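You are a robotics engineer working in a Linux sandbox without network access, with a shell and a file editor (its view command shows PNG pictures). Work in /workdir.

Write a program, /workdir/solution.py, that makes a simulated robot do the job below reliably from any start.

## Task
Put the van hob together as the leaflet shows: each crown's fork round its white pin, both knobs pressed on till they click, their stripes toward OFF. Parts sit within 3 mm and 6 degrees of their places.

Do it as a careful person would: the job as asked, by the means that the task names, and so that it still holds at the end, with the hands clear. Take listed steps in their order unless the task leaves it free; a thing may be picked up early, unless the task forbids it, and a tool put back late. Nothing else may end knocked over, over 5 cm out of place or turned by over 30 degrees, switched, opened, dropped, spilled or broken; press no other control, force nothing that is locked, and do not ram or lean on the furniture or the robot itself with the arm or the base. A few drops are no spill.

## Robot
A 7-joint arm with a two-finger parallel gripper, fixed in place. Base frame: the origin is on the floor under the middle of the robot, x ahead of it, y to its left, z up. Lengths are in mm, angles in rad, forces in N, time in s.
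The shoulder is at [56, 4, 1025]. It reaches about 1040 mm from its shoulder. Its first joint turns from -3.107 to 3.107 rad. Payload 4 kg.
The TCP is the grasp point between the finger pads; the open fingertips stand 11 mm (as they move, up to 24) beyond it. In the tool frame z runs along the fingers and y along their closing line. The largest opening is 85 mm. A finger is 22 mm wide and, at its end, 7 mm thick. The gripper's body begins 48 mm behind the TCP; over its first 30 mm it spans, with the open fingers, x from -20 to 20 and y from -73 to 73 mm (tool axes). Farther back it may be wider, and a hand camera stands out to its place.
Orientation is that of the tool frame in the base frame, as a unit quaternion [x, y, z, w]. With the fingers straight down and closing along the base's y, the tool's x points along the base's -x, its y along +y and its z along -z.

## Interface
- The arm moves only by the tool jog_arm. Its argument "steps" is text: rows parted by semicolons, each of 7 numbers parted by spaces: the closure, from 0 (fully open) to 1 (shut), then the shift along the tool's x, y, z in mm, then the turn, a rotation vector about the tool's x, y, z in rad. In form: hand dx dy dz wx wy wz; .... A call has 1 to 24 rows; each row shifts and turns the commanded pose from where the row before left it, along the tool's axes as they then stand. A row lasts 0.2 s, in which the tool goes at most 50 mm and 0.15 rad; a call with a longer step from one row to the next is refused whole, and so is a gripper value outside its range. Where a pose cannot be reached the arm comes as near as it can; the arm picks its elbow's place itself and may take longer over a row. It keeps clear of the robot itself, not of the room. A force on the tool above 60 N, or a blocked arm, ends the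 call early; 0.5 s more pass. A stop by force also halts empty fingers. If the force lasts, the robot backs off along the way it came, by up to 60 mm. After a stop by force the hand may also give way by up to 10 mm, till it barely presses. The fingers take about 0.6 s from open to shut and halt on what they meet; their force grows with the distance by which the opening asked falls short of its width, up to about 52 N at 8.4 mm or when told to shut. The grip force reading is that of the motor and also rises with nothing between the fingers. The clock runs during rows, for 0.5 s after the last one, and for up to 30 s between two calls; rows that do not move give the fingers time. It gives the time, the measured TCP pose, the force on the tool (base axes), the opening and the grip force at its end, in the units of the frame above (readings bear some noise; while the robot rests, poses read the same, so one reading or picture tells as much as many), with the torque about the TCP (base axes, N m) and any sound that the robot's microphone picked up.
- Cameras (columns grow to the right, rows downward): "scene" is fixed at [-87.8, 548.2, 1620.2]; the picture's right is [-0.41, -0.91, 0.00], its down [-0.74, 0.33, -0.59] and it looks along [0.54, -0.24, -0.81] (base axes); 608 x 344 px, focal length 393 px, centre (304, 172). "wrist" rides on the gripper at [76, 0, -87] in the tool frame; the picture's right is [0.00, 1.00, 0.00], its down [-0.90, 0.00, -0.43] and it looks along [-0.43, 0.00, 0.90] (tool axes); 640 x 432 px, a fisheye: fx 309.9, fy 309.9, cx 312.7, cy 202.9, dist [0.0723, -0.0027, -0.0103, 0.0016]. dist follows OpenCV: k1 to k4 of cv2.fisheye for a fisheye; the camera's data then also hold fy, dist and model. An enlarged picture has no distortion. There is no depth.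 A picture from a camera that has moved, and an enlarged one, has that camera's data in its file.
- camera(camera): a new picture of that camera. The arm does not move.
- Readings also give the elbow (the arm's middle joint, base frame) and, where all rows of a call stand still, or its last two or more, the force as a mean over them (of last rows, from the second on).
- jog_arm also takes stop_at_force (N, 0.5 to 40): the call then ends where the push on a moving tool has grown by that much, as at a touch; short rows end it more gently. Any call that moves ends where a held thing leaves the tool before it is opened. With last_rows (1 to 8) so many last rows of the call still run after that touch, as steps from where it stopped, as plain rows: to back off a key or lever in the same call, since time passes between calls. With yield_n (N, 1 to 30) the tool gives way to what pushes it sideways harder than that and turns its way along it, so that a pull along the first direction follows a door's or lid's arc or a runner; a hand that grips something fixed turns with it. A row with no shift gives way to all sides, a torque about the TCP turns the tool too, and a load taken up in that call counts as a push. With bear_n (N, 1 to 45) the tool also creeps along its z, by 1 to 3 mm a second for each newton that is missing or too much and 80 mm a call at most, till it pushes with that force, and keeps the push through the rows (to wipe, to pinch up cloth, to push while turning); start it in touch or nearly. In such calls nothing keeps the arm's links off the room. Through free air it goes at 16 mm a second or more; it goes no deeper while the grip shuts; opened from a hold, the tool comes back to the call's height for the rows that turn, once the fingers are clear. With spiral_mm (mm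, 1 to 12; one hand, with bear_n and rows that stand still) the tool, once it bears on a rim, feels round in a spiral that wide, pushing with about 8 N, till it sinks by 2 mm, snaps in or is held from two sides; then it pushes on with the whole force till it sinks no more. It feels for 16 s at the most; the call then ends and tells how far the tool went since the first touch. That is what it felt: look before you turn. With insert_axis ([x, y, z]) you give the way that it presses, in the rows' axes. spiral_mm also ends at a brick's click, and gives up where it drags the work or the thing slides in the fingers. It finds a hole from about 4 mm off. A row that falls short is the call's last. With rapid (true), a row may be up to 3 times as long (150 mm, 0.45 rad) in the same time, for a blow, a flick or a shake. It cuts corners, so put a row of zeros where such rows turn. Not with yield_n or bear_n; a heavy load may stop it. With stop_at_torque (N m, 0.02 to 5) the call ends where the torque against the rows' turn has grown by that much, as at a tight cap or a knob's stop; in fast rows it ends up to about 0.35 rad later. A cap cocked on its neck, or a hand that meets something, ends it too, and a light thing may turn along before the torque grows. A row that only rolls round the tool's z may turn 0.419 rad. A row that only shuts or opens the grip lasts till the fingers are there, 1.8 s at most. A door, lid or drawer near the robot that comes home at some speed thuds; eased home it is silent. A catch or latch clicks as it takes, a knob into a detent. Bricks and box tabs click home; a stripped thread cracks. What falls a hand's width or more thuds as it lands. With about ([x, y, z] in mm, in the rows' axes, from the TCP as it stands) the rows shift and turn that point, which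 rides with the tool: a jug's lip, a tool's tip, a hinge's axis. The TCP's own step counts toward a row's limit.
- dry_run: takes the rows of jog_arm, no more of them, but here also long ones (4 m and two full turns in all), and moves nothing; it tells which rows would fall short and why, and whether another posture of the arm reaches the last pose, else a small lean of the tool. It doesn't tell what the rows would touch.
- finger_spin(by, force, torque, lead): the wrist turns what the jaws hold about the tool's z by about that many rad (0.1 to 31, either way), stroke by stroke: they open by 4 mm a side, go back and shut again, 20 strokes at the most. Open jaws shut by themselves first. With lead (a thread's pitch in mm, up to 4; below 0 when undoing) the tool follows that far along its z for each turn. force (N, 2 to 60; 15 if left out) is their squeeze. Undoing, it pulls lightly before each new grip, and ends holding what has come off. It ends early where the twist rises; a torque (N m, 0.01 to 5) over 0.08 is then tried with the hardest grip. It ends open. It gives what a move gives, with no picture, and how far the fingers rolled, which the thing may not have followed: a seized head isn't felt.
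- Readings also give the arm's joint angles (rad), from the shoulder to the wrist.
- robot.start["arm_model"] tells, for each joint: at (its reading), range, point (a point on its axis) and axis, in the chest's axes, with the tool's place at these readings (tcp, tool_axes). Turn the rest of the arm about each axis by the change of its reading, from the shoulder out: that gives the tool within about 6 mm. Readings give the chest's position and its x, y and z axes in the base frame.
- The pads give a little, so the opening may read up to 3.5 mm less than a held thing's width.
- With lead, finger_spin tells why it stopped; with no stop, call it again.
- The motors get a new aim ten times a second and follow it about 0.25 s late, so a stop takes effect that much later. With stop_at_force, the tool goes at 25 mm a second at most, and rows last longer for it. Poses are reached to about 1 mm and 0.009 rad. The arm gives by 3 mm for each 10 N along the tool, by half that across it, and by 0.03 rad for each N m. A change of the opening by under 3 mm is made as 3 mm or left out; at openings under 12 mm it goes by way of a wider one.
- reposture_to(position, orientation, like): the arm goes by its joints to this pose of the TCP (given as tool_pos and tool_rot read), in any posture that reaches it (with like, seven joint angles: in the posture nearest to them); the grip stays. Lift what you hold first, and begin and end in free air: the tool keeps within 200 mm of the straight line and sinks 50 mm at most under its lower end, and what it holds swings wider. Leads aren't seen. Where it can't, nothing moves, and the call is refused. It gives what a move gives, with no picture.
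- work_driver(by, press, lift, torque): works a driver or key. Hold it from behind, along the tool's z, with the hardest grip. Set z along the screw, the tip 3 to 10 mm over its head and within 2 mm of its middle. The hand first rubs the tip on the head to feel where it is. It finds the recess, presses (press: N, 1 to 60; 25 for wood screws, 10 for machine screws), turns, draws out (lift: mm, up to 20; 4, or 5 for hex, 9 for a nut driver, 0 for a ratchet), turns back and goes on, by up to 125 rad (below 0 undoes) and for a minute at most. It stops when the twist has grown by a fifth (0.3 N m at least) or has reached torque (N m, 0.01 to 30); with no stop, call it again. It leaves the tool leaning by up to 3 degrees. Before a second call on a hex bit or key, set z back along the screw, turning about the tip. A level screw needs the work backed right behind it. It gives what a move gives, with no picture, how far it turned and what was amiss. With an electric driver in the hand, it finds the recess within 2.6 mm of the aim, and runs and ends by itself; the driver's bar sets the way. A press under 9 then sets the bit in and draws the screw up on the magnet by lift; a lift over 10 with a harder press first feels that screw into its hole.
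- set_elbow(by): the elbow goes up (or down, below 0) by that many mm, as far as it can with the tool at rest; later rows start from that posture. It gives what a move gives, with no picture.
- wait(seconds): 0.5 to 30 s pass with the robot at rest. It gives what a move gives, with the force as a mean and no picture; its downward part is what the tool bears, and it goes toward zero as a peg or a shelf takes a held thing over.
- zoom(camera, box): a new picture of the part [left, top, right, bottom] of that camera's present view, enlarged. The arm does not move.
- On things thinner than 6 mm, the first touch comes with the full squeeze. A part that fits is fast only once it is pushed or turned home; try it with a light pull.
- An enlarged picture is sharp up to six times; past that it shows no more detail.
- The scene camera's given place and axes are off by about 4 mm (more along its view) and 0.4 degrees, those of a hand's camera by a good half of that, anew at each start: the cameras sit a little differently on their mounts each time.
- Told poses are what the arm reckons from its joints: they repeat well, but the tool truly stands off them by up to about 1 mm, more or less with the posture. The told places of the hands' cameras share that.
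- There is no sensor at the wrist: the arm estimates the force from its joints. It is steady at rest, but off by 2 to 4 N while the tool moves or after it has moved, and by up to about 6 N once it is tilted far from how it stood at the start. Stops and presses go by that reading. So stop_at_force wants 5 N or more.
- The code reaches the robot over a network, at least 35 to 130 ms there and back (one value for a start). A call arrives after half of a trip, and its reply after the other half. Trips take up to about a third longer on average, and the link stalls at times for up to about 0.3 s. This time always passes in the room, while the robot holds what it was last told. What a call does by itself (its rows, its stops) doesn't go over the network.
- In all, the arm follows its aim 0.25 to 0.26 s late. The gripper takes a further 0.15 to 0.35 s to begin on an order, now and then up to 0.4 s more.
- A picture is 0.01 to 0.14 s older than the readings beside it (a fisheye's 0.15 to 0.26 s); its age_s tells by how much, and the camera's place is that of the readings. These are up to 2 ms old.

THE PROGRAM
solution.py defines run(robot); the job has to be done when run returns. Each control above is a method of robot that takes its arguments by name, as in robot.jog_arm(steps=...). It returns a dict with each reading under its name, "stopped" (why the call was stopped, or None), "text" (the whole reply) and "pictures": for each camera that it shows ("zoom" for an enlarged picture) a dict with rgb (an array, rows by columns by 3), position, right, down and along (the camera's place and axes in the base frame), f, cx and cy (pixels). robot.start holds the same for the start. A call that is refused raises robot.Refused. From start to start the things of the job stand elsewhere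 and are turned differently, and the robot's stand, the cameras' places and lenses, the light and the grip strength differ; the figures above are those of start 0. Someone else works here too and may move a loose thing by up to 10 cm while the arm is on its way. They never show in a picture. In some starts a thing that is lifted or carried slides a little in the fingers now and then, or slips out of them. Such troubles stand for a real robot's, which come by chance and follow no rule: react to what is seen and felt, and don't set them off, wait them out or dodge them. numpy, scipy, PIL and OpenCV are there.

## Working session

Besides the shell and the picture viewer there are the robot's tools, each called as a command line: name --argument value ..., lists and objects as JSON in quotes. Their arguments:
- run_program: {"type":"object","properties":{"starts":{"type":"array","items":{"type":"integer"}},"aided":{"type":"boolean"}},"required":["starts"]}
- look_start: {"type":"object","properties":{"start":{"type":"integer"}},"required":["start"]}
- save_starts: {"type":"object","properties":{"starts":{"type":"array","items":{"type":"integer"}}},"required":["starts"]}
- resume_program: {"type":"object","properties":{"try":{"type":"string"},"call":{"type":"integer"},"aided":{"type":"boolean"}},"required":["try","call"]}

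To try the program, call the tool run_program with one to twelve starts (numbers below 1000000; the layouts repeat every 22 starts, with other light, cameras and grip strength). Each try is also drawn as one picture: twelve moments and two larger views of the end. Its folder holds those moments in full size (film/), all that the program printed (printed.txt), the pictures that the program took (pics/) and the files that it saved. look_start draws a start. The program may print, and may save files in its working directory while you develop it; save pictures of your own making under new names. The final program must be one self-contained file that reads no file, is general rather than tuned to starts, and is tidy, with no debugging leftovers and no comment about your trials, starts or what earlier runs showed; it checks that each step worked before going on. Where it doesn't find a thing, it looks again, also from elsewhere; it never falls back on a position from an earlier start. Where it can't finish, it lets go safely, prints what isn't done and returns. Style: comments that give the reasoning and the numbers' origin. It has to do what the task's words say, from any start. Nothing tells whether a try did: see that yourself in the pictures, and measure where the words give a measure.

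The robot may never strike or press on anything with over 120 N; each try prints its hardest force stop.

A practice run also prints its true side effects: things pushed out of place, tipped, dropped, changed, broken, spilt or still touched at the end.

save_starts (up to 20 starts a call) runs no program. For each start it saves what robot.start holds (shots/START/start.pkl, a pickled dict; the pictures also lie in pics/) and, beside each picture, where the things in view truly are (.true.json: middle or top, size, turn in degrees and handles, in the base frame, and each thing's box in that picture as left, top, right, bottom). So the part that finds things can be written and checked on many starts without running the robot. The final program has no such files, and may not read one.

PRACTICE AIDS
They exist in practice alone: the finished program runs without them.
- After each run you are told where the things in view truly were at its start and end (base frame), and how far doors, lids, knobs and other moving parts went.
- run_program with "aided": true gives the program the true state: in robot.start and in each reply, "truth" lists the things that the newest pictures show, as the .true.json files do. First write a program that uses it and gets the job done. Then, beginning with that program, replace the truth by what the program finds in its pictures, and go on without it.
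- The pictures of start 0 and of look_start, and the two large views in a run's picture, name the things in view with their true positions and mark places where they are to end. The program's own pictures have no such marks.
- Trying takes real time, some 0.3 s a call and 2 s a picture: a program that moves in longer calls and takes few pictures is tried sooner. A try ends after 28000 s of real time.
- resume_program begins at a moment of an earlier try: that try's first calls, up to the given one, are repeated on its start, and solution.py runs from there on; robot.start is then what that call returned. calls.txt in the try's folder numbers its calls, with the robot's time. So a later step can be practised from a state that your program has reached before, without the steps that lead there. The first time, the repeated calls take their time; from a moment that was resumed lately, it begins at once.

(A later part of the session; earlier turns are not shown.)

View /workdir/pics/a.png

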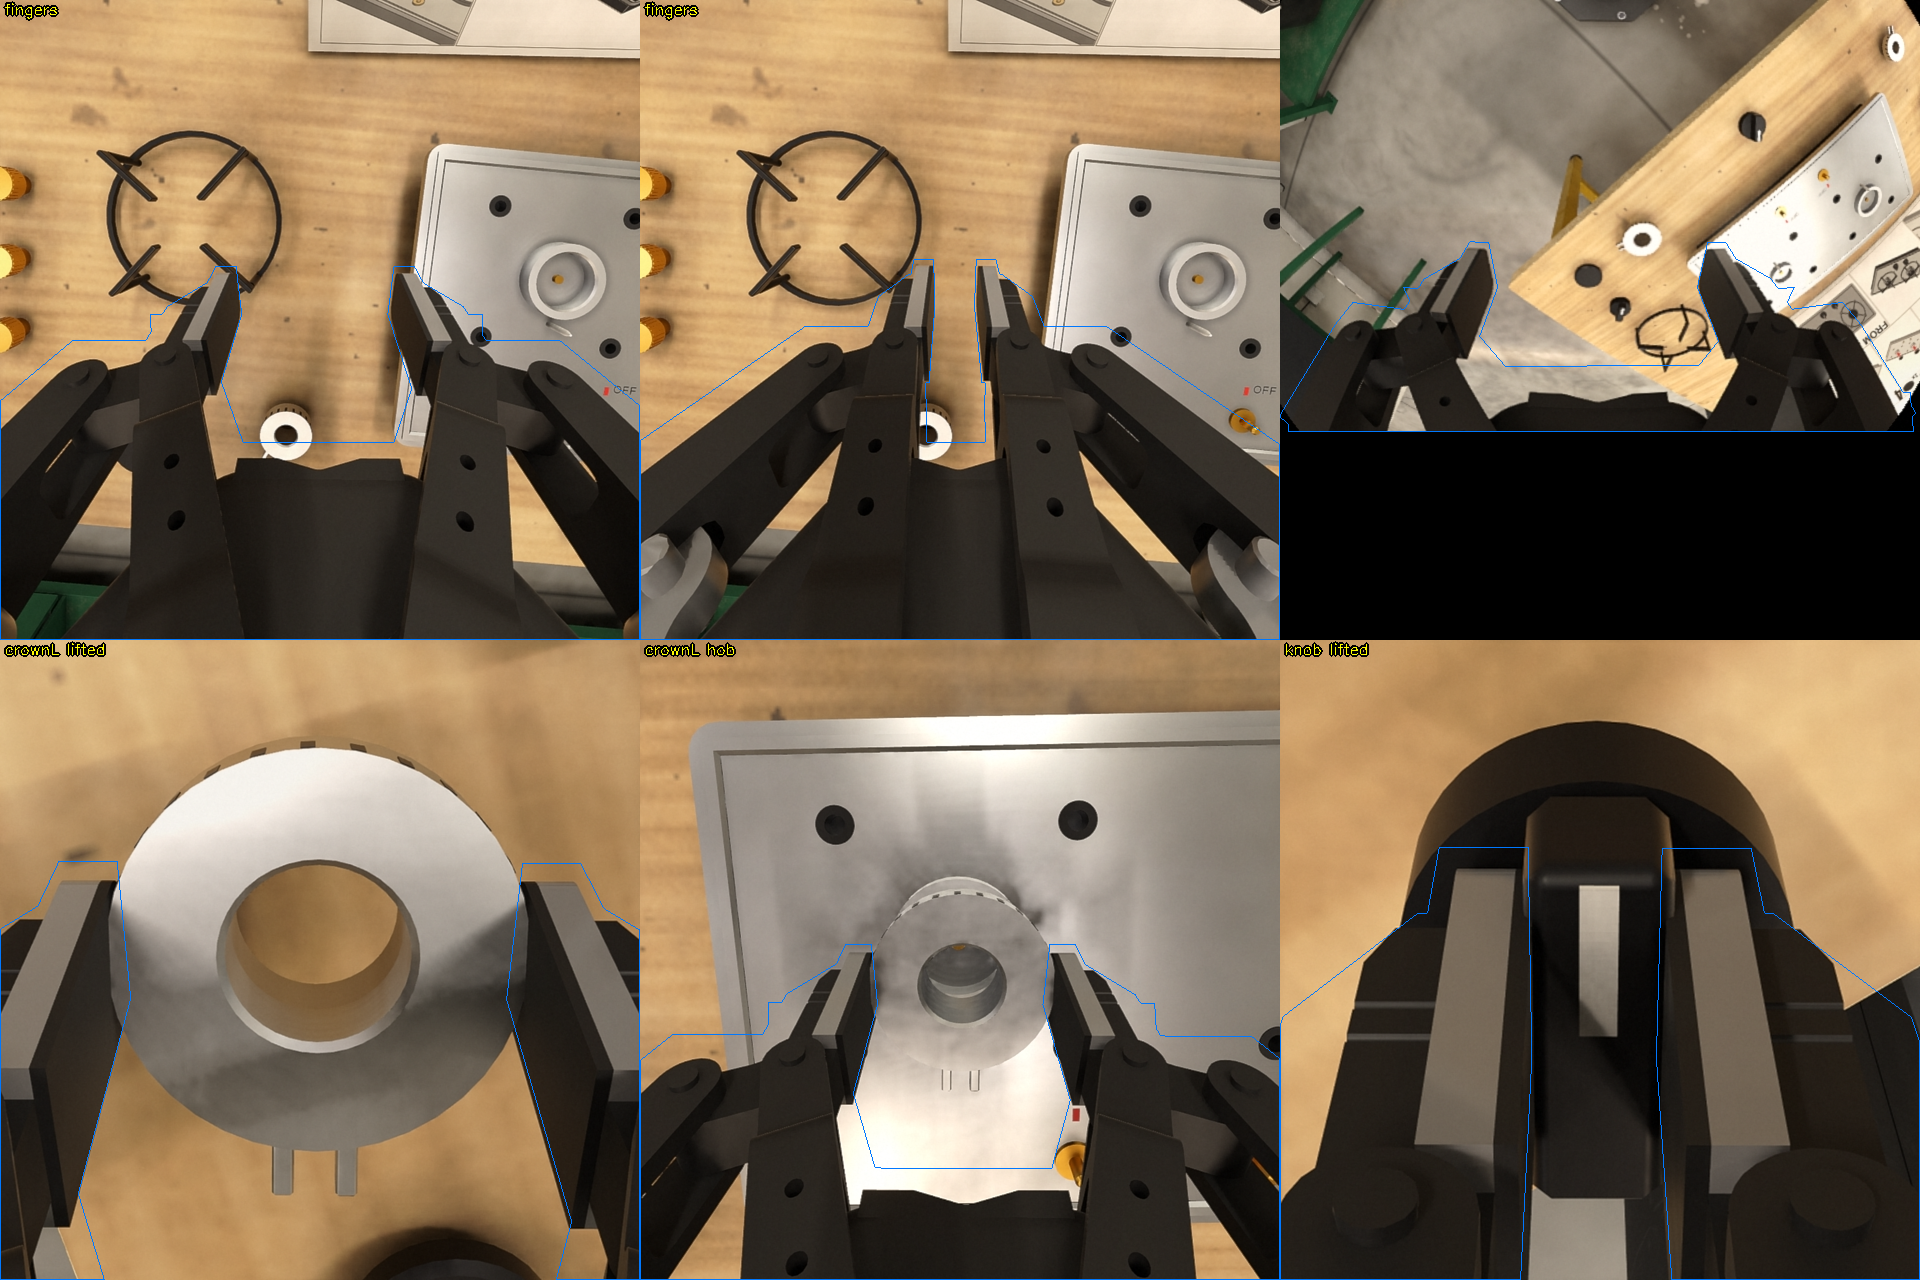

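```bash
cd /workdir; ls -la . src dev runs; cat src/a_head.py src/b_shapes.py
```

```text
.:
total 60
drwxr-xr-x  8 agent agent  4096 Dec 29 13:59 .
drwxr-xr-x 22 root  root   4096 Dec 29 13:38 ..
drwxr-xr-x  2 agent agent  4096 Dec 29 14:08 dev
drwxr-xr-x  2 agent agent  4096 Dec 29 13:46 pics
drwxr-xr-x  6 agent agent  4096 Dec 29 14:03 runs
drwxr-xr-x 22 agent agent  4096 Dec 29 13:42 shots
-rw-r--r--  1 agent agent 25700 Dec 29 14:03 solution.py
drwxr-xr-x  2 agent agent  4096 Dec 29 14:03 src
drwxr-xr-x  3 agent agent  4096 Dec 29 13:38 start0

dev:
total 60
drwxr-xr-x 2 agent agent 4096 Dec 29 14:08 .
drwxr-xr-x 8 agent agent 4096 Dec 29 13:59 ..
-rw-r--r-- 1 agent agent 2866 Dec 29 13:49 base0.py
-rw-r--r-- 1 agent agent 1374 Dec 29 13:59 dbg.py
-rw-r--r-- 1 agent agent  336 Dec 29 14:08 env.py
-rw-r--r-- 1 agent agent 5212 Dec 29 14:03 exp1.py
-rw-r--r-- 1 agent agent 1325 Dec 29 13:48 kin.py
-rw-r--r-- 1 agent agent 1411 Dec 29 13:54 m1.py
-rw-r--r-- 1 agent agent 2242 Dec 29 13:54 m2.py
-rw-r--r-- 1 agent agent 1938 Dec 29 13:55 m3.py
-rw-r--r-- 1 agent agent 3325 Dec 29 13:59 m4.py
-rw-r--r-- 1 agent agent 1783 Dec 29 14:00 m5.py
-rw-r--r-- 1 agent agent  413 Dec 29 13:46 mont.py
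-rw-r--r-- 1 agent agent 1354 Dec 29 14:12 v1.py

runs:
total 24
drwxr-xr-x 6 agent agent 4096 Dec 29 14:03 .
drwxr-xr-x 8 agent agent 4096 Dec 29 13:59 ..
drwxr-xr-x 4 agent agent 4096 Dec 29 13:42 002_start0
drwxr-xr-x 4 agent agent 4096 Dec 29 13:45 003_start0
drwxr-xr-x 4 agent agent 4096 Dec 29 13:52 004_start0
drwxr-xr-x 4 agent agent 4096 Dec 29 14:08 005_start0

src:
total 36
drwxr-xr-x 2 agent agent 4096 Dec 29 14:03 .
drwxr-xr-x 8 agent agent 4096 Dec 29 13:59 ..
-rw-r--r-- 1 agent agent 2049 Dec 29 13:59 a_head.py
-rw-r--r-- 1 agent agent 3865 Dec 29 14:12 b_shapes.py
-rw-r--r-- 1 agent agent 9617 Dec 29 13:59 c_vision.py
-rw-r--r-- 1 agent agent 4998 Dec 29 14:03 d_arm.py
"""Put the van hob together: crowns, lids, pan supports, knobs (the leaflet's order).

Every part is handled the same way: find it, grip it, see how it lies in the fingers, see its seat
from the same spot, lower it by feel, let go and look whether it sits right.
Lengths are in mm; angles are in degrees unless they are called rad. A pose is a 4x4 matrix.
"""
import itertools

import cv2
import numpy as np
from scipy.ndimage import gaussian_filter1d, maximum_filter
from scipy.optimize import least_squares
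from scipy.spatial.transform import Rotation


class Trouble(Exception):
    """A step did not work; the text says what was seen or felt."""


# ---------------------------------------------------------------------------------------- poses

def pose(place=(0, 0, 0), axes=None):
    T = np.eye(4)
    T[:3, 3] = place
    if axes is not None:
        T[:3, :3] = axes
    return T


def turn(axis, angle):
    return pose(axes=Rotation.from_euler(axis, angle, degrees=True).as_matrix())


def flat(x, y, z, yaw):
    return pose((x, y, z)) @ turn('z', yaw)


def nudge(d):
    """The pose for a shift d[:3] and a rotation vector d[3:] (degrees)."""
    return pose(d[:3], Rotation.from_rotvec(np.radians(d[3:])).as_matrix())


def offset(A, B):
    """The six numbers d with A @ nudge(d) = B."""
    D = inv(A) @ B
    return np.r_[D[:3, 3], np.degrees(Rotation.from_matrix(D[:3, :3]).as_rotvec())]


def inv(T):
    return pose(-T[:3, :3].T @ T[:3, 3], T[:3, :3].T)


def carry(T, points):
    return np.asarray(points, float) @ T[:3, :3].T + T[:3, 3]


def lifted(T, by):
    return pose((0, 0, by)) @ T


def yaw_of(T):
    return np.degrees(np.arctan2(T[1, 0], T[0, 0]))


def lean_of(T):
    return np.degrees(np.arccos(np.clip(T[2, 2], -1, 1)))


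def wrap(angle, period=360.0):
    return (angle + period / 2) % period - period / 2


def hand_pose(place, heading, tilt):
    """Fingers down, the camera toward `heading`, the fingertips swung that way by `tilt`."""
    return flat(*place, heading) @ turn('x', 180) @ turn('y', tilt)


# --------------------------------------------------------------------------------------- shapes

def circle(r, z, x=0.0, y=0.0, n=32):
    a = np.arange(n) * 2 * np.pi / n
    return np.c_[x + r * np.cos(a), y + r * np.sin(a), np.full(n, float(z))]


def lathe(*profile, x=0.0, y=0.0, n=32):
    """A convex round body from (radius, height) pairs."""
    return np.vstack([circle(r, z, x, y, n) for r, z in profile])


def block(xs, ys, zs, bevel=0.0):
    corners = np.array(list(itertools.product(xs, ys, zs)), float)
    if not bevel:
        return corners
    inward = np.sign(corners.mean(0) - corners) * bevel
    return np.vstack([corners + inward * (1 - axis) for axis in np.eye(3)])


class Shape:
    """What a camera can see of a thing: the outline of its convex `solids`, and `marks`, which are
    closed anticlockwise lines on its upper faces. A sign tells which side of an edge is the
    brighter: +1 outside, -1 inside, 0 either."""

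    def __init__(self, solids, sign, marks=()):
        self.solids, self.sign, self.marks = solids, sign, marks

    def at(self, T):
        return [carry(T, s) for s in self.solids]


# All sizes below were measured on enlarged pictures. A part's origin is the middle of its
# underside, with z up and x toward its fork, its stripe or one of its bars.

def crown_shape(r, spigot, bore):
    prongs = [block((r - 2, r + 10.8), (3 * s, 6 * s), (9, 13), 0.4) for s in (-1, 1)]
    return Shape([lathe((r, 9), (r, 20)), lathe((spigot - 1, 0), (spigot, 1), (spigot, 9))] + prongs, 0,
                 [(circle(r, 20), 0), (circle(bore, 20), 0)])


def lid_shape(r, spigot):
    return Shape([lathe((r, 6), (r, 12), (r - 2, 14)), lathe((spigot, 0), (spigot, 6))], 1,
                 [(circle(r - 2, 14), 0)])


def knob_shape():
    stripe = np.array([[2.1, -1.5, 26.1], [16, -1.5, 26.1], [16, 1.5, 26.1], [2.1, 1.5, 26.1]])
    return Shape([lathe((18, 0), (18, 12)), block((-17.2, 17.2), (-6, 6), (11, 26), 1.8)], 1, [(stripe, -1)])


def support_shape():
    hoop = np.array([circle(r, z, n=40) for r in (64, 68) for z in (10, 15)])
    solids = [hoop[:, [k, (k + 1) % 40]].reshape(-1, 3) for k in range(40)]
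    for quarter in (turn('z', 90 * k) for k in range(4)):
        solids.append(carry(quarter, lathe((1.8, 0), (3, 1.5), (3, 41), x=66, n=12)))
        solids.append(carry(quarter, block((22, 68.5), (-2, 2), (40, 49), 0.8)))
    return Shape(solids, 1)


# The hob's origin lies midway between the burners, level with the eight black grommets that take
# the supports' legs; x runs to the small burner and y from the knobs to the back.
HOB_HEIGHT = 42.4
HOB_OUTLINE = (-190, 190), (-135, 85)
GROMMETS = np.array([(x + dx, dy, 0) for x in (-90, 90)
                     for dx in (-46.67, 46.67) for dy in (-46.67, 46.67)])
SPINDLES = np.array([(-40, -101, 0), (40, -101, 0)], float)
HOB = Shape([lathe((7.5, 0), (7.5, -0.4), x=x, y=y, n=24) for x, y, _ in GROMMETS], 1)


def fingertip(gap):
    """How far the fingertips stand beyond the TCP: they swing on 57.5 mm links."""
    return np.sqrt(57.5 ** 2 - (gap / 2 - 5.7) ** 2) - 33.3


def hand_solids(gap):
    """The gripper in the tool frame, a little oversize: palm, pads, finger backs and links."""
    tip, y = fingertip(gap), gap / 2
    solids = [block((-20, 20), (-40, 40), (-80, -52)), block((-38, 38), (-45, 45), (-140, -74))]
    for s in (-1, 1):
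        def slab(x, inner, outer, *zs):
            return block((-x, x), (s * inner, s * outer), zs)
        solids += [slab(11.3, y - 0.2, y + 7.5, tip - 38, tip + 0.3),
                   np.vstack([slab(8, y + 1, y + 9, tip - 5), slab(10, y + 1, y + 17, tip - 39, tip - 22)]),
                   np.vstack([slab(20, y + 1, y + 13, tip - 38), slab(20, 6, 22, -64)]),
                   np.vstack([slab(15, y + 1, y + 32, tip - 42, tip - 52), slab(15, 30, 72, -72)])]
    return solids
```

```bash
cd /workdir; cat src/c_vision.py src/d_arm.py
```

```text
# --------------------------------------------------------------------------------------- vision

class View:
    """One picture with its camera. `mount` corrects the camera's told pose, in its own axes."""

    def __init__(self, pic, mount):
        self.rgb = np.asarray(pic['rgb'], np.float32)
        axes = Rotation.from_matrix(np.c_[pic['right'], pic['down'], pic['along']]).as_matrix()
        self.told = pose(pic['position'], axes)
        self.camera = self.told @ mount
        self.f, self.centre = pic['f'], np.array([pic['cx'], pic['cy']]) - 0.5
        self.dist = pic.get('dist')
        self.hidden = np.zeros(self.rgb.shape[:2], np.uint8)
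        self._slopes = {}

    def project(self, points, camera=None):
        Q = carry(inv(self.camera if camera is None else camera), points)
        if self.dist is None:
            return self.centre + self.f * Q[..., :2] / np.maximum(Q[..., 2:], 1.0)
        r = np.hypot(Q[..., 0], Q[..., 1]) + 1e-9
        return self.centre + self.f * Q[..., :2] * (self._bend(np.arctan2(r, Q[..., 2])) / r)[..., None]

    def _bend(self, a):
        a = np.minimum(a, 1.6)
        return a * np.polyval([*self.dist[::-1], 1.0], a * a)

    def rays(self, uv):
        q = (np.asarray(uv, float) - self.centre) / self.f
        r = np.linalg.norm(q, axis=-1, keepdims=True) + 1e-9
        grid = np.linspace(0, 1.5, 300)
        a = np.arctan(r) if self.dist is None else np.interp(r, self._bend(grid), grid)
        return np.concatenate([q / r * np.sin(a), np.cos(a)], -1) @ self.camera[:3, :3].T

    def on_plane(self, uv, z):
        d = self.rays(uv)
        return self.camera[:3, 3] + d * (z - self.camera[2, 3]) / np.minimum(d[..., 2:], -0.05)

    def scale(self, point):
        """Pixels per mm at a point."""
        return self.f / np.linalg.norm(point - self.camera[:3, 3])

    def read(self, image, uv, outside=0.0):
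        grid = np.asarray(uv, np.float32).reshape(-1, 2)
        rows = -(-len(grid) // 1000)     # cv2.remap takes no long single row
        grid = np.resize(grid, (rows, 1000, 2))
        got = cv2.remap(image, grid, None, cv2.INTER_LINEAR, borderValue=(outside,) * 4)
        return got.reshape(rows * 1000, -1)[:uv.size // 2].reshape(uv.shape[:-1] + image.shape[2:])

    def clear(self, uv):
        """Which of these pixels lie in the picture and are not hidden."""
        return self.read(self.hidden, uv, 255) == 0

    def cover(self, solids, grow=0):
        mask = np.zeros_like(self.hidden)
        for s in solids:
            hull = cv2.convexHull(np.clip(self.project(s), -8000, 8000).astype(np.float32))
            cv2.fillConvexPoly(mask, np.round(hull * 16).astype(np.int32), 255, shift=4)
        if grow:
            mask = cv2.dilate(mask, cv2.getStructuringElement(cv2.MORPH_ELLIPSE, (2 * grow + 1,) * 2))
        return mask

    def hide(self, solids, grow=4):
        self.hidden |= self.cover(solids, grow)

    def slopes(self, blur):
        """The colours' change per pixel to the right and down, and their local mean."""
        if blur not in self._slopes:
            soft = cv2.GaussianBlur(self.rgb, (0, 0), blur)
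            self._slopes[blur] = [cv2.Sobel(soft, -1, 1, 0) / 8, cv2.Sobel(soft, -1, 0, 1) / 8, soft]
        return self._slopes[blur]

    def contrast(self, uv, normal, sign, blur):
        """Height of the step across the edge at uv, and that height as a share of the brightness.
        A step along the edge, or one the wrong way round, counts against it."""
        gx, gy, soft = (self.read(image, uv) for image in self.slopes(blur))
        nx, ny = normal[..., :1], normal[..., 1:]
        across, along = gx * nx + gy * ny, gy * nx - gx * ny
        step = np.where(sign == 0, np.abs(across).mean(-1), sign * across.mean(-1))
        step = (step - 0.7 * np.abs(along).mean(-1)) * blur * 2.5    # 2.5 = sqrt(2 pi)
        return step, step / (soft.mean(-1) + 30)


def edge_points(view, shape, T, count=260):
    """Points on the shape's visible edges (its own frame), with their pixel normals and signs."""
    outline = view.cover(shape.at(T))
    loops = [(s[cv2.convexHull(view.project(carry(T, s)).astype(np.float32), returnPoints=False)[:, 0]],
              shape.sign, True) for s in shape.solids]
    loops += [(line, sign, False) for line, sign in shape.marks]
    points, normals, signs = [], [], []
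    for line, sign, outer in loops:
        uv = view.project(carry(T, line))
        side = np.roll(uv, -1, 0) - uv
        length = np.linalg.norm(side, axis=1) + 1e-9
        start = np.r_[0, np.cumsum(length)]
        s = np.arange(1.0, start[-1], 2.0)
        k = np.searchsorted(start, s) - 1
        part = ((s - start[k]) / length[k])[:, None]
        hand = np.sign(np.sum(uv[:, 0] * side[:, 1] - uv[:, 1] * side[:, 0]))
        normal = hand * side[k][:, ::-1] * (1, -1) / length[k, None]
        at = uv[k] + part * side[k]
        seen = view.clear(at)
        if outer and len(at):
            seen &= (view.read(outline, at + 2 * normal) < 128) & (view.read(outline, at + 5 * normal) < 128)
        points.append((line[k] + part * (np.roll(line, -1, 0) - line)[k])[seen])
        normals.append(normal[seen])
        signs.append(np.full(seen.sum(), sign))
    points, normals, signs = np.vstack(points), np.vstack(normals), np.concatenate(signs)
    keep = np.linspace(0, len(points) - 1, min(count, len(points))).astype(int)
    return points[keep], normals[keep], signs[keep]


def best_pose(view, shape, poses, slack):
    """Of many poses with about the same orientation, the one whose edges the picture shows best.
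    `slack` is the spacing of these poses in mm. Gives the score (0 to 1) and the pose."""
    poses = np.asarray(poses)
    middle = poses[len(poses) // 2]
    points, normals, signs = edge_points(view, shape, middle, 160)
    if len(points) < 20:
        return 0.0, middle
    blur = float(np.clip(round(0.5 * slack * view.scale(middle[:3, 3])), 1, 8))
    uv = view.project(np.einsum('kij,nj->kni', poses[:, :3, :3], points) + poses[:, None, :3, 3])
    share = view.contrast(uv, normals, signs, blur)[1]
    scores = (np.clip(share / 0.35, 0, 1) * view.clear(uv)).mean(1)
    return scores.max(), poses[scores.argmax()]


class Fit:
    """A pose refined on a picture's edges. `match` is the share of visible edge points that found
    their edge; `points`, `pixels` and `normals` are those pairs."""

    def __init__(self, view, shape, T, spread, reach=2.0, prior=None, count=300):
        # `spread` is the doubt in each of the six numbers of nudge(), about `prior`.
        prior = T if prior is None else prior
        self.pose, self.match, self.points = T, 0.0, np.zeros((0, 3))
        per_mm = view.scale(T[:3, 3])
        close = max(0.2 * per_mm, 0.7)      # an edge within 0.2 mm, or 0.7 px, counts as found
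        for width in np.maximum(reach * per_mm * np.array([1, 0.5, 0.25, 0]), 3 * close):
            points, normals, signs = edge_points(view, shape, self.pose, count)
            if len(points) < 20:
                self.match = 0.0
                return
            base = view.project(carry(self.pose, points))
            peaks, strength = self._peaks(view, base, normals, signs, width)
            for tolerance in np.geomspace(max(width / 2, close), max(width / 5, close / 1.5), 4):
                moved = ((view.project(carry(self.pose, points)) - base) * normals).sum(1)
                worth = strength / (1 + ((peaks - moved[:, None]) / tolerance) ** 2)
                pick = np.arange(len(points)), worth.argmax(1)
                miss = peaks[pick] - moved
                weight = strength[pick] / (1 + (miss / tolerance) ** 2) ** 2 / tolerance ** 2
                self._step(view, points, normals, miss, weight, prior, spread)
        found = (strength[pick] > 0) & (np.abs(miss) < close)
        self.match = found.mean()
        self.points, self.normals = points[found], normals[found]
        self.pixels = (base + peaks[pick][:, None] * normals)[found]
        self.found, self.tried = found, points

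    @staticmethod
    def _peaks(view, base, normals, signs, width):
        """Steps in brightness along each normal: how far out they lie, and their weight (0 to 1)."""
        s = np.arange(-width - 1, width + 1.1, 0.5)
        uv = base[:, None] + s[None, :, None] * normals[:, None]
        step, share = view.contrast(uv, normals[:, None], signs[:, None], 1.0)
        step = gaussian_filter1d(step, 1.0, axis=1)
        left, mid, right = step[:, :-2], step[:, 1:-1], step[:, 2:]
        top = (mid > left) & (mid >= right) & (share[:, 1:-1] > 0.045) & view.clear(uv[:, 1:-1])
        where = s[1:-1] + 0.25 * (left - right) / np.minimum(left - 2 * mid + right, -1e-6)
        # Grain makes small steps everywhere; one far weaker than its neighbour is not the edge.
        top &= mid > 0.2 * mid.max(1, keepdims=True)
        return np.where(top, where, 1e3), np.clip(share[:, 1:-1] / 0.3, 0, 1) * top

    def _step(self, view, points, normals, miss, weight, prior, spread):
        now = view.project(carry(self.pose, points))
        J = np.array([((view.project(carry(self.pose @ nudge(d), points)) - now) * normals).sum(1)
                      for d in 0.01 * np.eye(6)]).T / 0.01
        hold = np.diag(1 / np.square(spread))
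        weight = weight * 0.25              # neighbouring points err alike, so they count less
        A = J.T @ (J * weight[:, None]) + hold
        self.doubt = np.sqrt(np.diag(np.linalg.inv(A)))
        d = np.linalg.solve(A, J.T @ (weight * miss) + hold @ offset(self.pose, prior))
        self.pose = self.pose @ nudge(d)


# ------------------------------------------------------------------------------------------ arm

class Arm:
    """Moves and readings. Rows are relative, so every move is planned from the measured pose."""

    def __init__(self, robot):
        self.robot, self.reply, self.closure, self.sounds = robot, robot.start, 0.0, []
        model = robot.start['arm_model']
        chest = pose(robot.start['chest position'], np.array(robot.start['chest axes']).T)
        joint = carry(chest, model['point'])
        self.shoulder = np.array([joint[0, 0], joint[0, 1], joint[1, 2]])
        self.upper, self.fore, self.hand = np.linalg.norm(
            np.diff([joint[1], joint[3], joint[5], carry(chest, model['tcp'])], axis=0), axis=1)

    @property
    def pose(self):
        return pose(self.reply['tool_pos'], Rotation.from_quat(self.reply['tool_rot']).as_matrix())

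    @property
    def gap(self):
        return self.reply['finger_gap']

    @property
    def push(self):
        """The upward force on the tool."""
        return self.reply['force'][2]

    def call(self, control, **arguments):
        self.reply = getattr(self.robot, control)(**arguments)
        return self.reply['stopped']

    def bearing(self, point):
        return np.degrees(np.arctan2(point[1] - self.shoulder[1], point[0] - self.shoulder[0]))

    def wrist(self, T):
        return T[:3, 3] - self.hand * T[:3, 2] - self.shoulder

    def joints(self, T):
        """The joint angles (rad) for a tool pose with the elbow straight up; None if out of reach."""
        w = self.wrist(T)
        a, b, d = self.upper, self.fore, np.linalg.norm(w)
        if not a - b + 1 < d < a + b:
            return None
        swing = np.arctan2(w[1], w[0])
        lift = np.arctan2(np.hypot(w[0], w[1]), w[2]) - np.arccos((a * a + d * d - b * b) / (2 * a * d))
        elbow = np.arccos((d * d - a * a - b * b) / (2 * a * b))
        M = Rotation.from_euler('ZY', (swing, lift + elbow)).as_matrix().T @ T[:3, :3] @ np.diag([-1, -1, 1])
        roll, bend, spin = np.arctan2(M[1, 2], M[0, 2]), np.arccos(M[2, 2]), np.arctan2(M[2, 1], -M[2, 0])
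        return np.array([swing, lift, 0, elbow, -roll, bend, -spin])

    def strain(self, T):
        """0 for an easy pose, more near a joint's end or a singular posture, inf beyond them."""
        q = self.joints(T)
        if q is None or not (0.3 < q[3] < 2.45 and 0.2 < q[5] < 1.98 and abs(q[4]) < 2.2):
            return np.inf
        over = (0.7 - q[3], q[3] - 2.2, 0.55 - q[5], q[5] - 1.8, abs(q[4]) - 1.3, abs(q[6]) - 2.7)
        return 5 * sum(max(0, x) for x in over)

    def within_reach(self, T):
        """T, drawn in toward the shoulder if the arm would be at full stretch there."""
        w = self.wrist(T)
        room = np.sqrt(max((self.upper + self.fore - 9) ** 2 - w[2] ** 2, 0))
        share = min(room / np.hypot(w[0], w[1]), 1.0)
        return pose((*(w[:2] * (share - 1)), 0)) @ T

    def follow(self, path, **options):
        """Runs through these poses, one a row. Gives the reason if the robot stopped early."""
        rows = []
        for A, B in zip([self.pose] + list(path), path):
            d = offset(A, B)
            rows.append('%.4f %.3f %.3f %.3f %.5f %.5f %.5f' % (self.closure, *d[:3], *np.radians(d[3:])))
        for k in range(0, len(rows), 24):
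            stopped = self.call('jog_arm', steps='; '.join(rows[k:k + 24]), **options)
            if stopped:
                return stopped
        return None

    def line(self, goal, step=40.0, **options):
        """Straight to the goal. The hand turns the way that keeps the last joint off its ends."""
        start = self.pose
        spin = wrap(yaw_of(goal) - yaw_of(start))
        q = self.joints(goal)
        if q is not None and abs(spin) > 20:
            now = self.reply['joint angles'][6]
            wanted = np.degrees(q[6] - now) + wrap(self.bearing(goal[:3, 3]) - self.bearing(start[:3, 3]))
            spin += 360 * round((wanted - spin) / 360)
        rest = Rotation.from_matrix(start[:3, :3].T @ turn('z', -spin)[:3, :3] @ goal[:3, :3]).as_rotvec()
        way = goal[:3, 3] - start[:3, 3]
        # A row may turn 0.15 rad; the first and the last row are half steps, to start and stop softly.
        n = int(max(np.linalg.norm(way) / step, (np.radians(abs(spin)) + np.linalg.norm(rest)) / 0.14)) + 1
        shares = np.r_[(np.arange(n) + 0.5) / n, 1.0]
        path = [pose(start[:3, 3] + s * way) @ turn('z', s * spin)
                @ pose(axes=start[:3, :3] @ Rotation.from_rotvec(s * rest).as_matrix()) for s in shares]
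        return self.follow([self.within_reach(T) for T in path], **options)

    def grip(self, closure):
        self.closure = float(np.clip(closure, 0, 1))
        self.follow([self.pose] * 3)

    def open_to(self, gap):
        self.grip(1 - gap / 85.0)

    def rest(self):
        """Lets the arm settle: a picture is up to 0.26 s older than the pose told with it."""
        self.call('wait', seconds=0.5)
```

```bash
cd /workdir; cat dev/exp1.py dev/env.py dev/dbg.py dev/mont.py
```

```text
import pickle
np.set_printoptions(suppress=True, precision=2, linewidth=200)
class Dev:
    def __init__(s, robot):
        s.r = robot; s.a = Arm(robot); s.log = []
        s.mount = nudge(np.r_[-1.5,0.02,1.7,np.degrees([-.0019,-.0015,-.0035])])
        s.w = robot.start['pictures']['wrist']
        s.cam = pose((76,0,-87.7), inv(s.a.pose)[:3,:3] @ View(s.w, np.eye(4)).told[:3,:3])
    def zoom(s, P, rad, tag):
        s.a.rest()
        v = View(s.w, s.mount); v.camera = s.a.pose @ s.cam @ s.mount
        u = v.project(np.array(P, float)); h = rad * v.scale(P)
        box = [int(max(0, u[0] - h)), int(max(0, u[1] - h)), int(min(640, u[0] + h)), int(min(432, u[1] + h))]
        r = s.r.zoom(camera='wrist', box=box); z = r['pictures']['zoom']
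        s.log.append(dict(z, tag=tag, T=s.a.pose, gap=s.a.gap)); pickle.dump(s.log, open('log.pkl', 'wb'))
        v = View(z, s.mount); v.hide([carry(s.a.pose, x) for x in hand_solids(s.a.gap)])
        s.truth = r.get('truth')
        return v
    def say(s, tag):
        r = s.a.reply
        print(tag, r['time_s'], r['tool_pos'], 'F', r['force'], 'gap', r['finger_gap'], r['finger_force'], r['stopped'], r['joint angles'], [l for l in r['text'].split('\n') if not l.startswith(('time_s','tool_','force','moment','finger_','joint','elbow','chest'))])
    def go(s, T, z=890):
        a = s.a
        a.line(lifted(a.pose, max(0, z - a.pose[2,3]))); a.line(lifted(T, max(0, z - T[2,3]))); a.line(T); s.say('go'); print('   err', offset(T, a.pose), a.joints(T))
def run(robot):
    d = Dev(robot); a = d.a
    T = hand_pose((450, 200, 1080), 30, 0)
    a.call('reposture_to', position=list(T[:3,3]), orientation=list(Rotation.from_matrix(T[:3,:3]).as_quat()), like=list(a.joints(T))); d.say('repost')
    d.go(hand_pose((400, 500, 900), 50, 20))
    for c in (0.1, .2,.3,.4,.5,.6,.7,.8,.9,1,.8,.5,0):
        a.grip(c); d.say('grip %.2f' % c)
        if c in (.3,.5,.8,1,0): d.zoom(carry(a.pose, (0,0,0)), 80, 'fingers')
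    H = flat(569.3+17.68,300+17.68,783,-45); table = 740.6
    def cc(x,y,yaw): return flat(x,y,table,yaw-90)@pose((-5.5,0,0))
    jobs = [('crownL', crown_shape(27,18.3,12.8), cc(602,24,28), flat(-90,0,1,-90), 180, 15, 54, 10, 0, 40),
            ('lidL', lid_shape(28,11), flat(188,468,table,70), flat(-90,0,15,90), 0, 15, 56, 5.5, 0, 40),
            ('support', support_shape(), flat(346,580,table,-128+45+180), flat(-90,0,-10,45), 0, 20, 4, 38, -35, 85),
            ('knob', knob_shape(), flat(435,168,table,8), flat(-40,-101,1,90), 0, 0, 12, 13, 0, 28)]
    for name, shape, P, seat, hd, tilt, width, ztip, xo, rad in jobs:
        print('=====', name)
        G = hand_pose((xo,0,ztip), hd, tilt) @ pose((0,0,-fingertip(width)))
        a.open_to(min(85, width + 18))
        d.go(lifted(P @ G, 45))
        v = d.zoom(carry(P, (0,0,12)), rad, name + ' pre'); F = Fit(v, shape, P, (3,3,1,.1,.1,5 if 'lid' not in name else .01), reach=3)
        print('pre', F.match, offset(P, F.pose), F.doubt); P = F.pose
        a.line(lifted(P @ G, 10)); a.rest(); a.line(P @ G, step=5, stop_at_force=8); d.say('down'); print(offset(P@G, a.pose))
        a.grip(1); a.rest(); d.say('shut')
        v = d.zoom(carry(P, (0,0,12)), rad, name + ' gripped'); F = Fit(v, shape, P, (3,3,3,3,3,5 if 'lid' not in name else .01), reach=3)
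        print('gripped', F.match, offset(P, F.pose), F.doubt, 'vs nominal', offset(a.pose @ inv(G), F.pose)); held = inv(a.pose) @ F.pose
        a.line(lifted(a.pose, 40)); P = a.pose @ held
        v = d.zoom(carry(P, (0,0,12)), rad, name + ' lifted'); F = Fit(v, shape, P, (3,3,3,3,3,5 if 'lid' not in name else .01), reach=3); d.say('lifted')
        print('lifted', F.match, offset(P, F.pose), F.doubt); held = inv(a.pose) @ F.pose
        S = H @ seat
        d.go(lifted(S @ inv(held), 28)); P = a.pose @ held
        v = d.zoom(carry(P, (0,0,12)), rad, name + ' hover'); F = Fit(v, shape, P, (3,3,3,3,3,5 if 'lid' not in name else .01), reach=3)
        print('hover', F.match, offset(P, F.pose), F.doubt); held = inv(a.pose) @ F.pose
        v = d.zoom(carry(H, (seat[0,3],0,0)), 100, name + ' hob'); v.hide(shape.at(F.pose)); F = Fit(v, HOB, H, (2,2,2,.5,.5,1), reach=3)
        print('hob', F.match, len(F.points), offset(H, F.pose), F.doubt); S = F.pose @ seat
        a.line(lifted(S @ inv(held), 16), step=6); a.rest(); print('aim', offset(S, a.pose @ held)); d.say('aim')
        for k in range(4):
            a.line(lifted(S @ inv(held), -4), step=1.5, stop_at_force=8 if k == 0 else 12); d.say('lower'); a.rest(); d.say('rest'); print('at', offset(S, a.pose @ held))
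            if name != 'knob': break
        P = a.pose @ held
        v = d.zoom(carry(P, (0,0,12)), rad, name + ' seated'); F = Fit(v, shape, P, (3,3,3,3,3,5 if 'lid' not in name else .01), reach=3)
        print('seated', F.match, offset(S, F.pose), F.doubt)
        a.open_to(width + 14); d.say('open')
        a.line(lifted(a.pose, 50)); a.open_to(85)
        v = d.zoom(carry(S, (0,0,12)), rad, name + ' after'); F = Fit(v, shape, F.pose, (3,3,3,3,3,5 if 'lid' not in name else .01), reach=3)
        print('after', F.match, offset(S, F.pose), F.doubt, [t for t in d.truth])
    d.go(hand_pose((500, 250, 950), 45, 20))
import pickle, json, glob, sys, os
from PIL import Image
for f in sorted(glob.glob('/workdir/src/*.py'))+['/workdir/dev/dbg.py']: exec(compile(open(f).read(), f, 'exec'))
def load(run,n):
    f=glob.glob(f'runs/{run}/pics/{n:03d}_*.png')[-1]; d=json.load(open(f[:-4]+'.json')); d['rgb']=np.array(Image.open(f).convert('RGB')); return d
np.set_printoptions(suppress=True, precision=2, linewidth=200)
def overlay(view, items, hidden=True):
    im = np.clip(view.rgb,0,255).astype(np.uint8).copy()
    if hidden:
        cs,_ = cv2.findContours(view.hidden, cv2.RETR_LIST, cv2.CHAIN_APPROX_NONE); cv2.drawContours(im, cs, -1, (0,120,255), 1)
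    for it in items:
        if isinstance(it, Fit):
            if not hasattr(it,'tried'): continue
            uv = view.project(carry(it.pose, it.tried)); ok = it.found
        else:
            p,_,_ = edge_points(view, it[0], it[1], 600); uv = view.project(carry(it[1], p)); ok = np.ones(len(uv), bool)
        for u,o in zip(uv,ok):
            cv2.circle(im, tuple(np.round(u*16).astype(int)), 16, (0,255,0) if o else (255,0,0), -1, cv2.LINE_AA, 4)
    return im
def sheet(ims, path, cols=3, size=None):
    if size: ims=[cv2.resize(i,None,fx=size/640,fy=size/640,interpolation=cv2.INTER_AREA) for i in ims]
    h=max(i.shape[0] for i in ims); w=max(i.shape[1] for i in ims)
    W=np.zeros((h*((len(ims)+cols-1)//cols), w*cols,3),np.uint8)
    for k,i in enumerate(ims): W[k//cols*h:k//cols*h+i.shape[0], k%cols*w:k%cols*w+i.shape[1]]=i
    cv2.imwrite(path, W[...,::-1])
def label(im, text, y=14):
    cv2.putText(im, text, (4,y), cv2.FONT_HERSHEY_SIMPLEX, 0.5, (0,0,0), 3); cv2.putText(im, text, (4,y), cv2.FONT_HERSHEY_SIMPLEX, 0.5, (255,255,0), 1); return im
import sys
from PIL import Image, ImageDraw
out=sys.argv[1]; cols=int(sys.argv[2]); fs=sys.argv[3:]
ims=[Image.open(f).convert('RGB') for f in fs]
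w=max(i.size[0] for i in ims); h=max(i.size[1] for i in ims)
W=Image.new('RGB',(w*cols,h*((len(ims)+cols-1)//cols)))
for k,i in enumerate(ims):
    ImageDraw.Draw(i).text((4,4),fs[k].split('/')[-1],fill=(0,255,0))
    W.paste(i,((k%cols)*w,(k//cols)*h))
W.save(out)
```

View /workdir/start0/pics/000_scene.png

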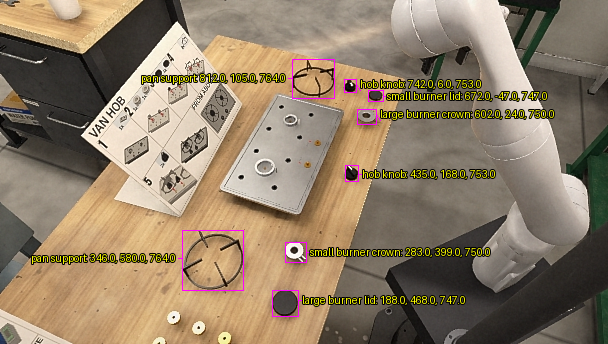

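```bash
cd /workdir; ls runs/*/pics | head -120; ls shots/0 shots/0/pics; cat shots/0/pics/*scene.true.json | head -c 2500; cat runs/003_start0/calls.txt | cut -c1-160 | head -40
```

```text
runs/002_start0/pics:
000_scene.json
000_scene.png
000_wrist.json
000_wrist.png
001_zoom.json
001_zoom.png
002_zoom.json
002_zoom.png
003_zoom.json
003_zoom.png
004_zoom.json
004_zoom.png
005_zoom.json
005_zoom.png
006_zoom.json
006_zoom.png

runs/003_start0/pics:
000_scene.json
000_scene.png
000_wrist.json
000_wrist.png
002_wrist.json
002_wrist.png
004_wrist.json
004_wrist.png
005_zoom.json
005_zoom.png
008_wrist.json
008_wrist.png
009_zoom.json
009_zoom.png
011_wrist.json
011_wrist.png
012_zoom.json
012_zoom.png
015_wrist.json
015_wrist.png
016_zoom.json
016_zoom.png
021_wrist.json
021_wrist.png
022_zoom.json
022_zoom.png
027_wrist.json
027_wrist.png
028_zoom.json
028_zoom.png
033_wrist.json
033_wrist.png
034_zoom.json
034_zoom.png
039_wrist.json
039_wrist.png
040_zoom.json
040_zoom.png
045_wrist.json
045_wrist.png
046_zoom.json
046_zoom.png
051_wrist.json
051_wrist.png
052_zoom.json
052_zoom.png
057_wrist.json
057_wrist.png
058_zoom.json
058_zoom.png
063_wrist.json
063_wrist.png
064_zoom.json
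064_zoom.png

runs/004_start0/pics:
000_scene.json
000_scene.png
000_wrist.json
000_wrist.png
005_zoom.json
005_zoom.png
009_zoom.json
009_zoom.png
013_zoom.json
013_zoom.png
016_zoom.json
016_zoom.png
020_zoom.json
020_zoom.png
024_zoom.json
024_zoom.png
027_zoom.json
027_zoom.png
031_zoom.json
031_zoom.png
035_zoom.json
035_zoom.png
038_zoom.json
038_zoom.png
042_zoom.json
042_zoom.png
046_zoom.json
046_zoom.png
050_zoom.json
050_zoom.png
053_zoom.json
053_zoom.png
057_zoom.json
057_zoom.png
060_zoom.json
060_zoom.png
095_zoom.json
095_zoom.png
105_zoom.json
105_zoom.png
115_zoom.json
115_zoom.png
125_zoom.json
125_zoom.png
134_zoom.json
shots/0:
pics
start.pkl

shots/0/pics:
000_scene.json
000_scene.png
000_scene.true.json
000_wrist.json
000_wrist.png
000_wrist.true.json
{"time_s": 0.0, "things": [{"name": "large burner crown", "centre": [602.0, 24.0, 750.0], "size": [54.0, 65.0, 20.0], "yaw": 28.0, "tilt": 0, "foot_top_z": [740.0, 760.0], "box": [357, 109, 376, 124]}, {"name": "large burner lid", "centre": [188.0, 468.0, 747.0], "size": [56.0, 56.0, 14.0], "yaw": -75.0, "tilt": 0, "foot_top_z": [740.0, 754.0], "box": [272, 290, 298, 316]}, {"name": "small burner crown", "centre": [283.0, 399.0, 750.0], "size": [42.0, 53.0, 20.0], "yaw": -70.0, "tilt": 0, "foot_top_z": [740.0, 760.0], "box": [285, 242, 306, 262]}, {"name": "small burner lid", "centre": [672.0, -47.0, 747.0], "size": [44.0, 44.0, 14.0], "yaw": -128.0, "tilt": 0, "foot_top_z": [740.0, 754.0], "box": [368, 90, 383, 101]}, {"name": "pan support", "centre": [346.0, 580.0, 764.0], "size": [136.0, 136.0, 49.0], "yaw": -128.0, "tilt": 0, "foot_top_z": [740.0, 789.0], "box": [182, 230, 243, 290]}, {"name": "pan support", "centre": [812.0, 105.0, 764.0], "size": [136.0, 136.0, 49.0], "yaw": 37.0, "tilt": 0, "foot_top_z":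 [740.0, 789.0], "box": [292, 59, 334, 98]}, {"name": "hob knob", "centre": [435.0, 168.0, 753.0], "size": [36.0, 36.0, 26.0], "yaw": -82.0, "tilt": 0, "foot_top_z": [740.0, 766.0], "box": [345, 165, 358, 181]}, {"name": "hob knob", "centre": [742.0, 6.0, 753.0], "size": [36.0, 36.0, 26.0], "yaw": 80.0, "tilt": 0, "foot_top_z": [740.0, 766.0], "box": [344, 79, 356, 92]}]}1 2.7 s jog_arm
2 2.8 s camera
3 4.9 s jog_arm
4 5.0 s camera
5 5.0 s zoom
6 6.2 s jog_arm
7 6.4 s camera
8 6.5 s zoom
9 8.0 s jog_arm
10 8.1 s camera
11 8.2 s zoom
12 10.1 s jog_arm
13 10.1 s camera
14 10.2 s zoom
15 11.2 s jog_arm
16 13.7 s jog_arm
17 15.7 s jog_arm
18 15.8 s camera
19 15.9 s zoom
20 16.9 s jog_arm
21 21.6 s jog_arm
22 23.6 s jog_arm
23 23.6 s camera
24 23.7 s zoom
25 25.4 s jog_arm
26 26.8 s jog_arm
27 28.1 s jog_arm
28 28.1 s camera
29 28.2 s zoom
30 29.6 s jog_arm
31 33.8 s jog_arm
32 35.7 s jog_arm
33 35.7 s camera
34 35.8 s zoom
35 37.0 s jog_arm
36 41.1 s jog_arm
37 42.1 s jog_arm
38 42.2 s camera
39 42.3 s zoom
40 43.4 s jog_arm
```

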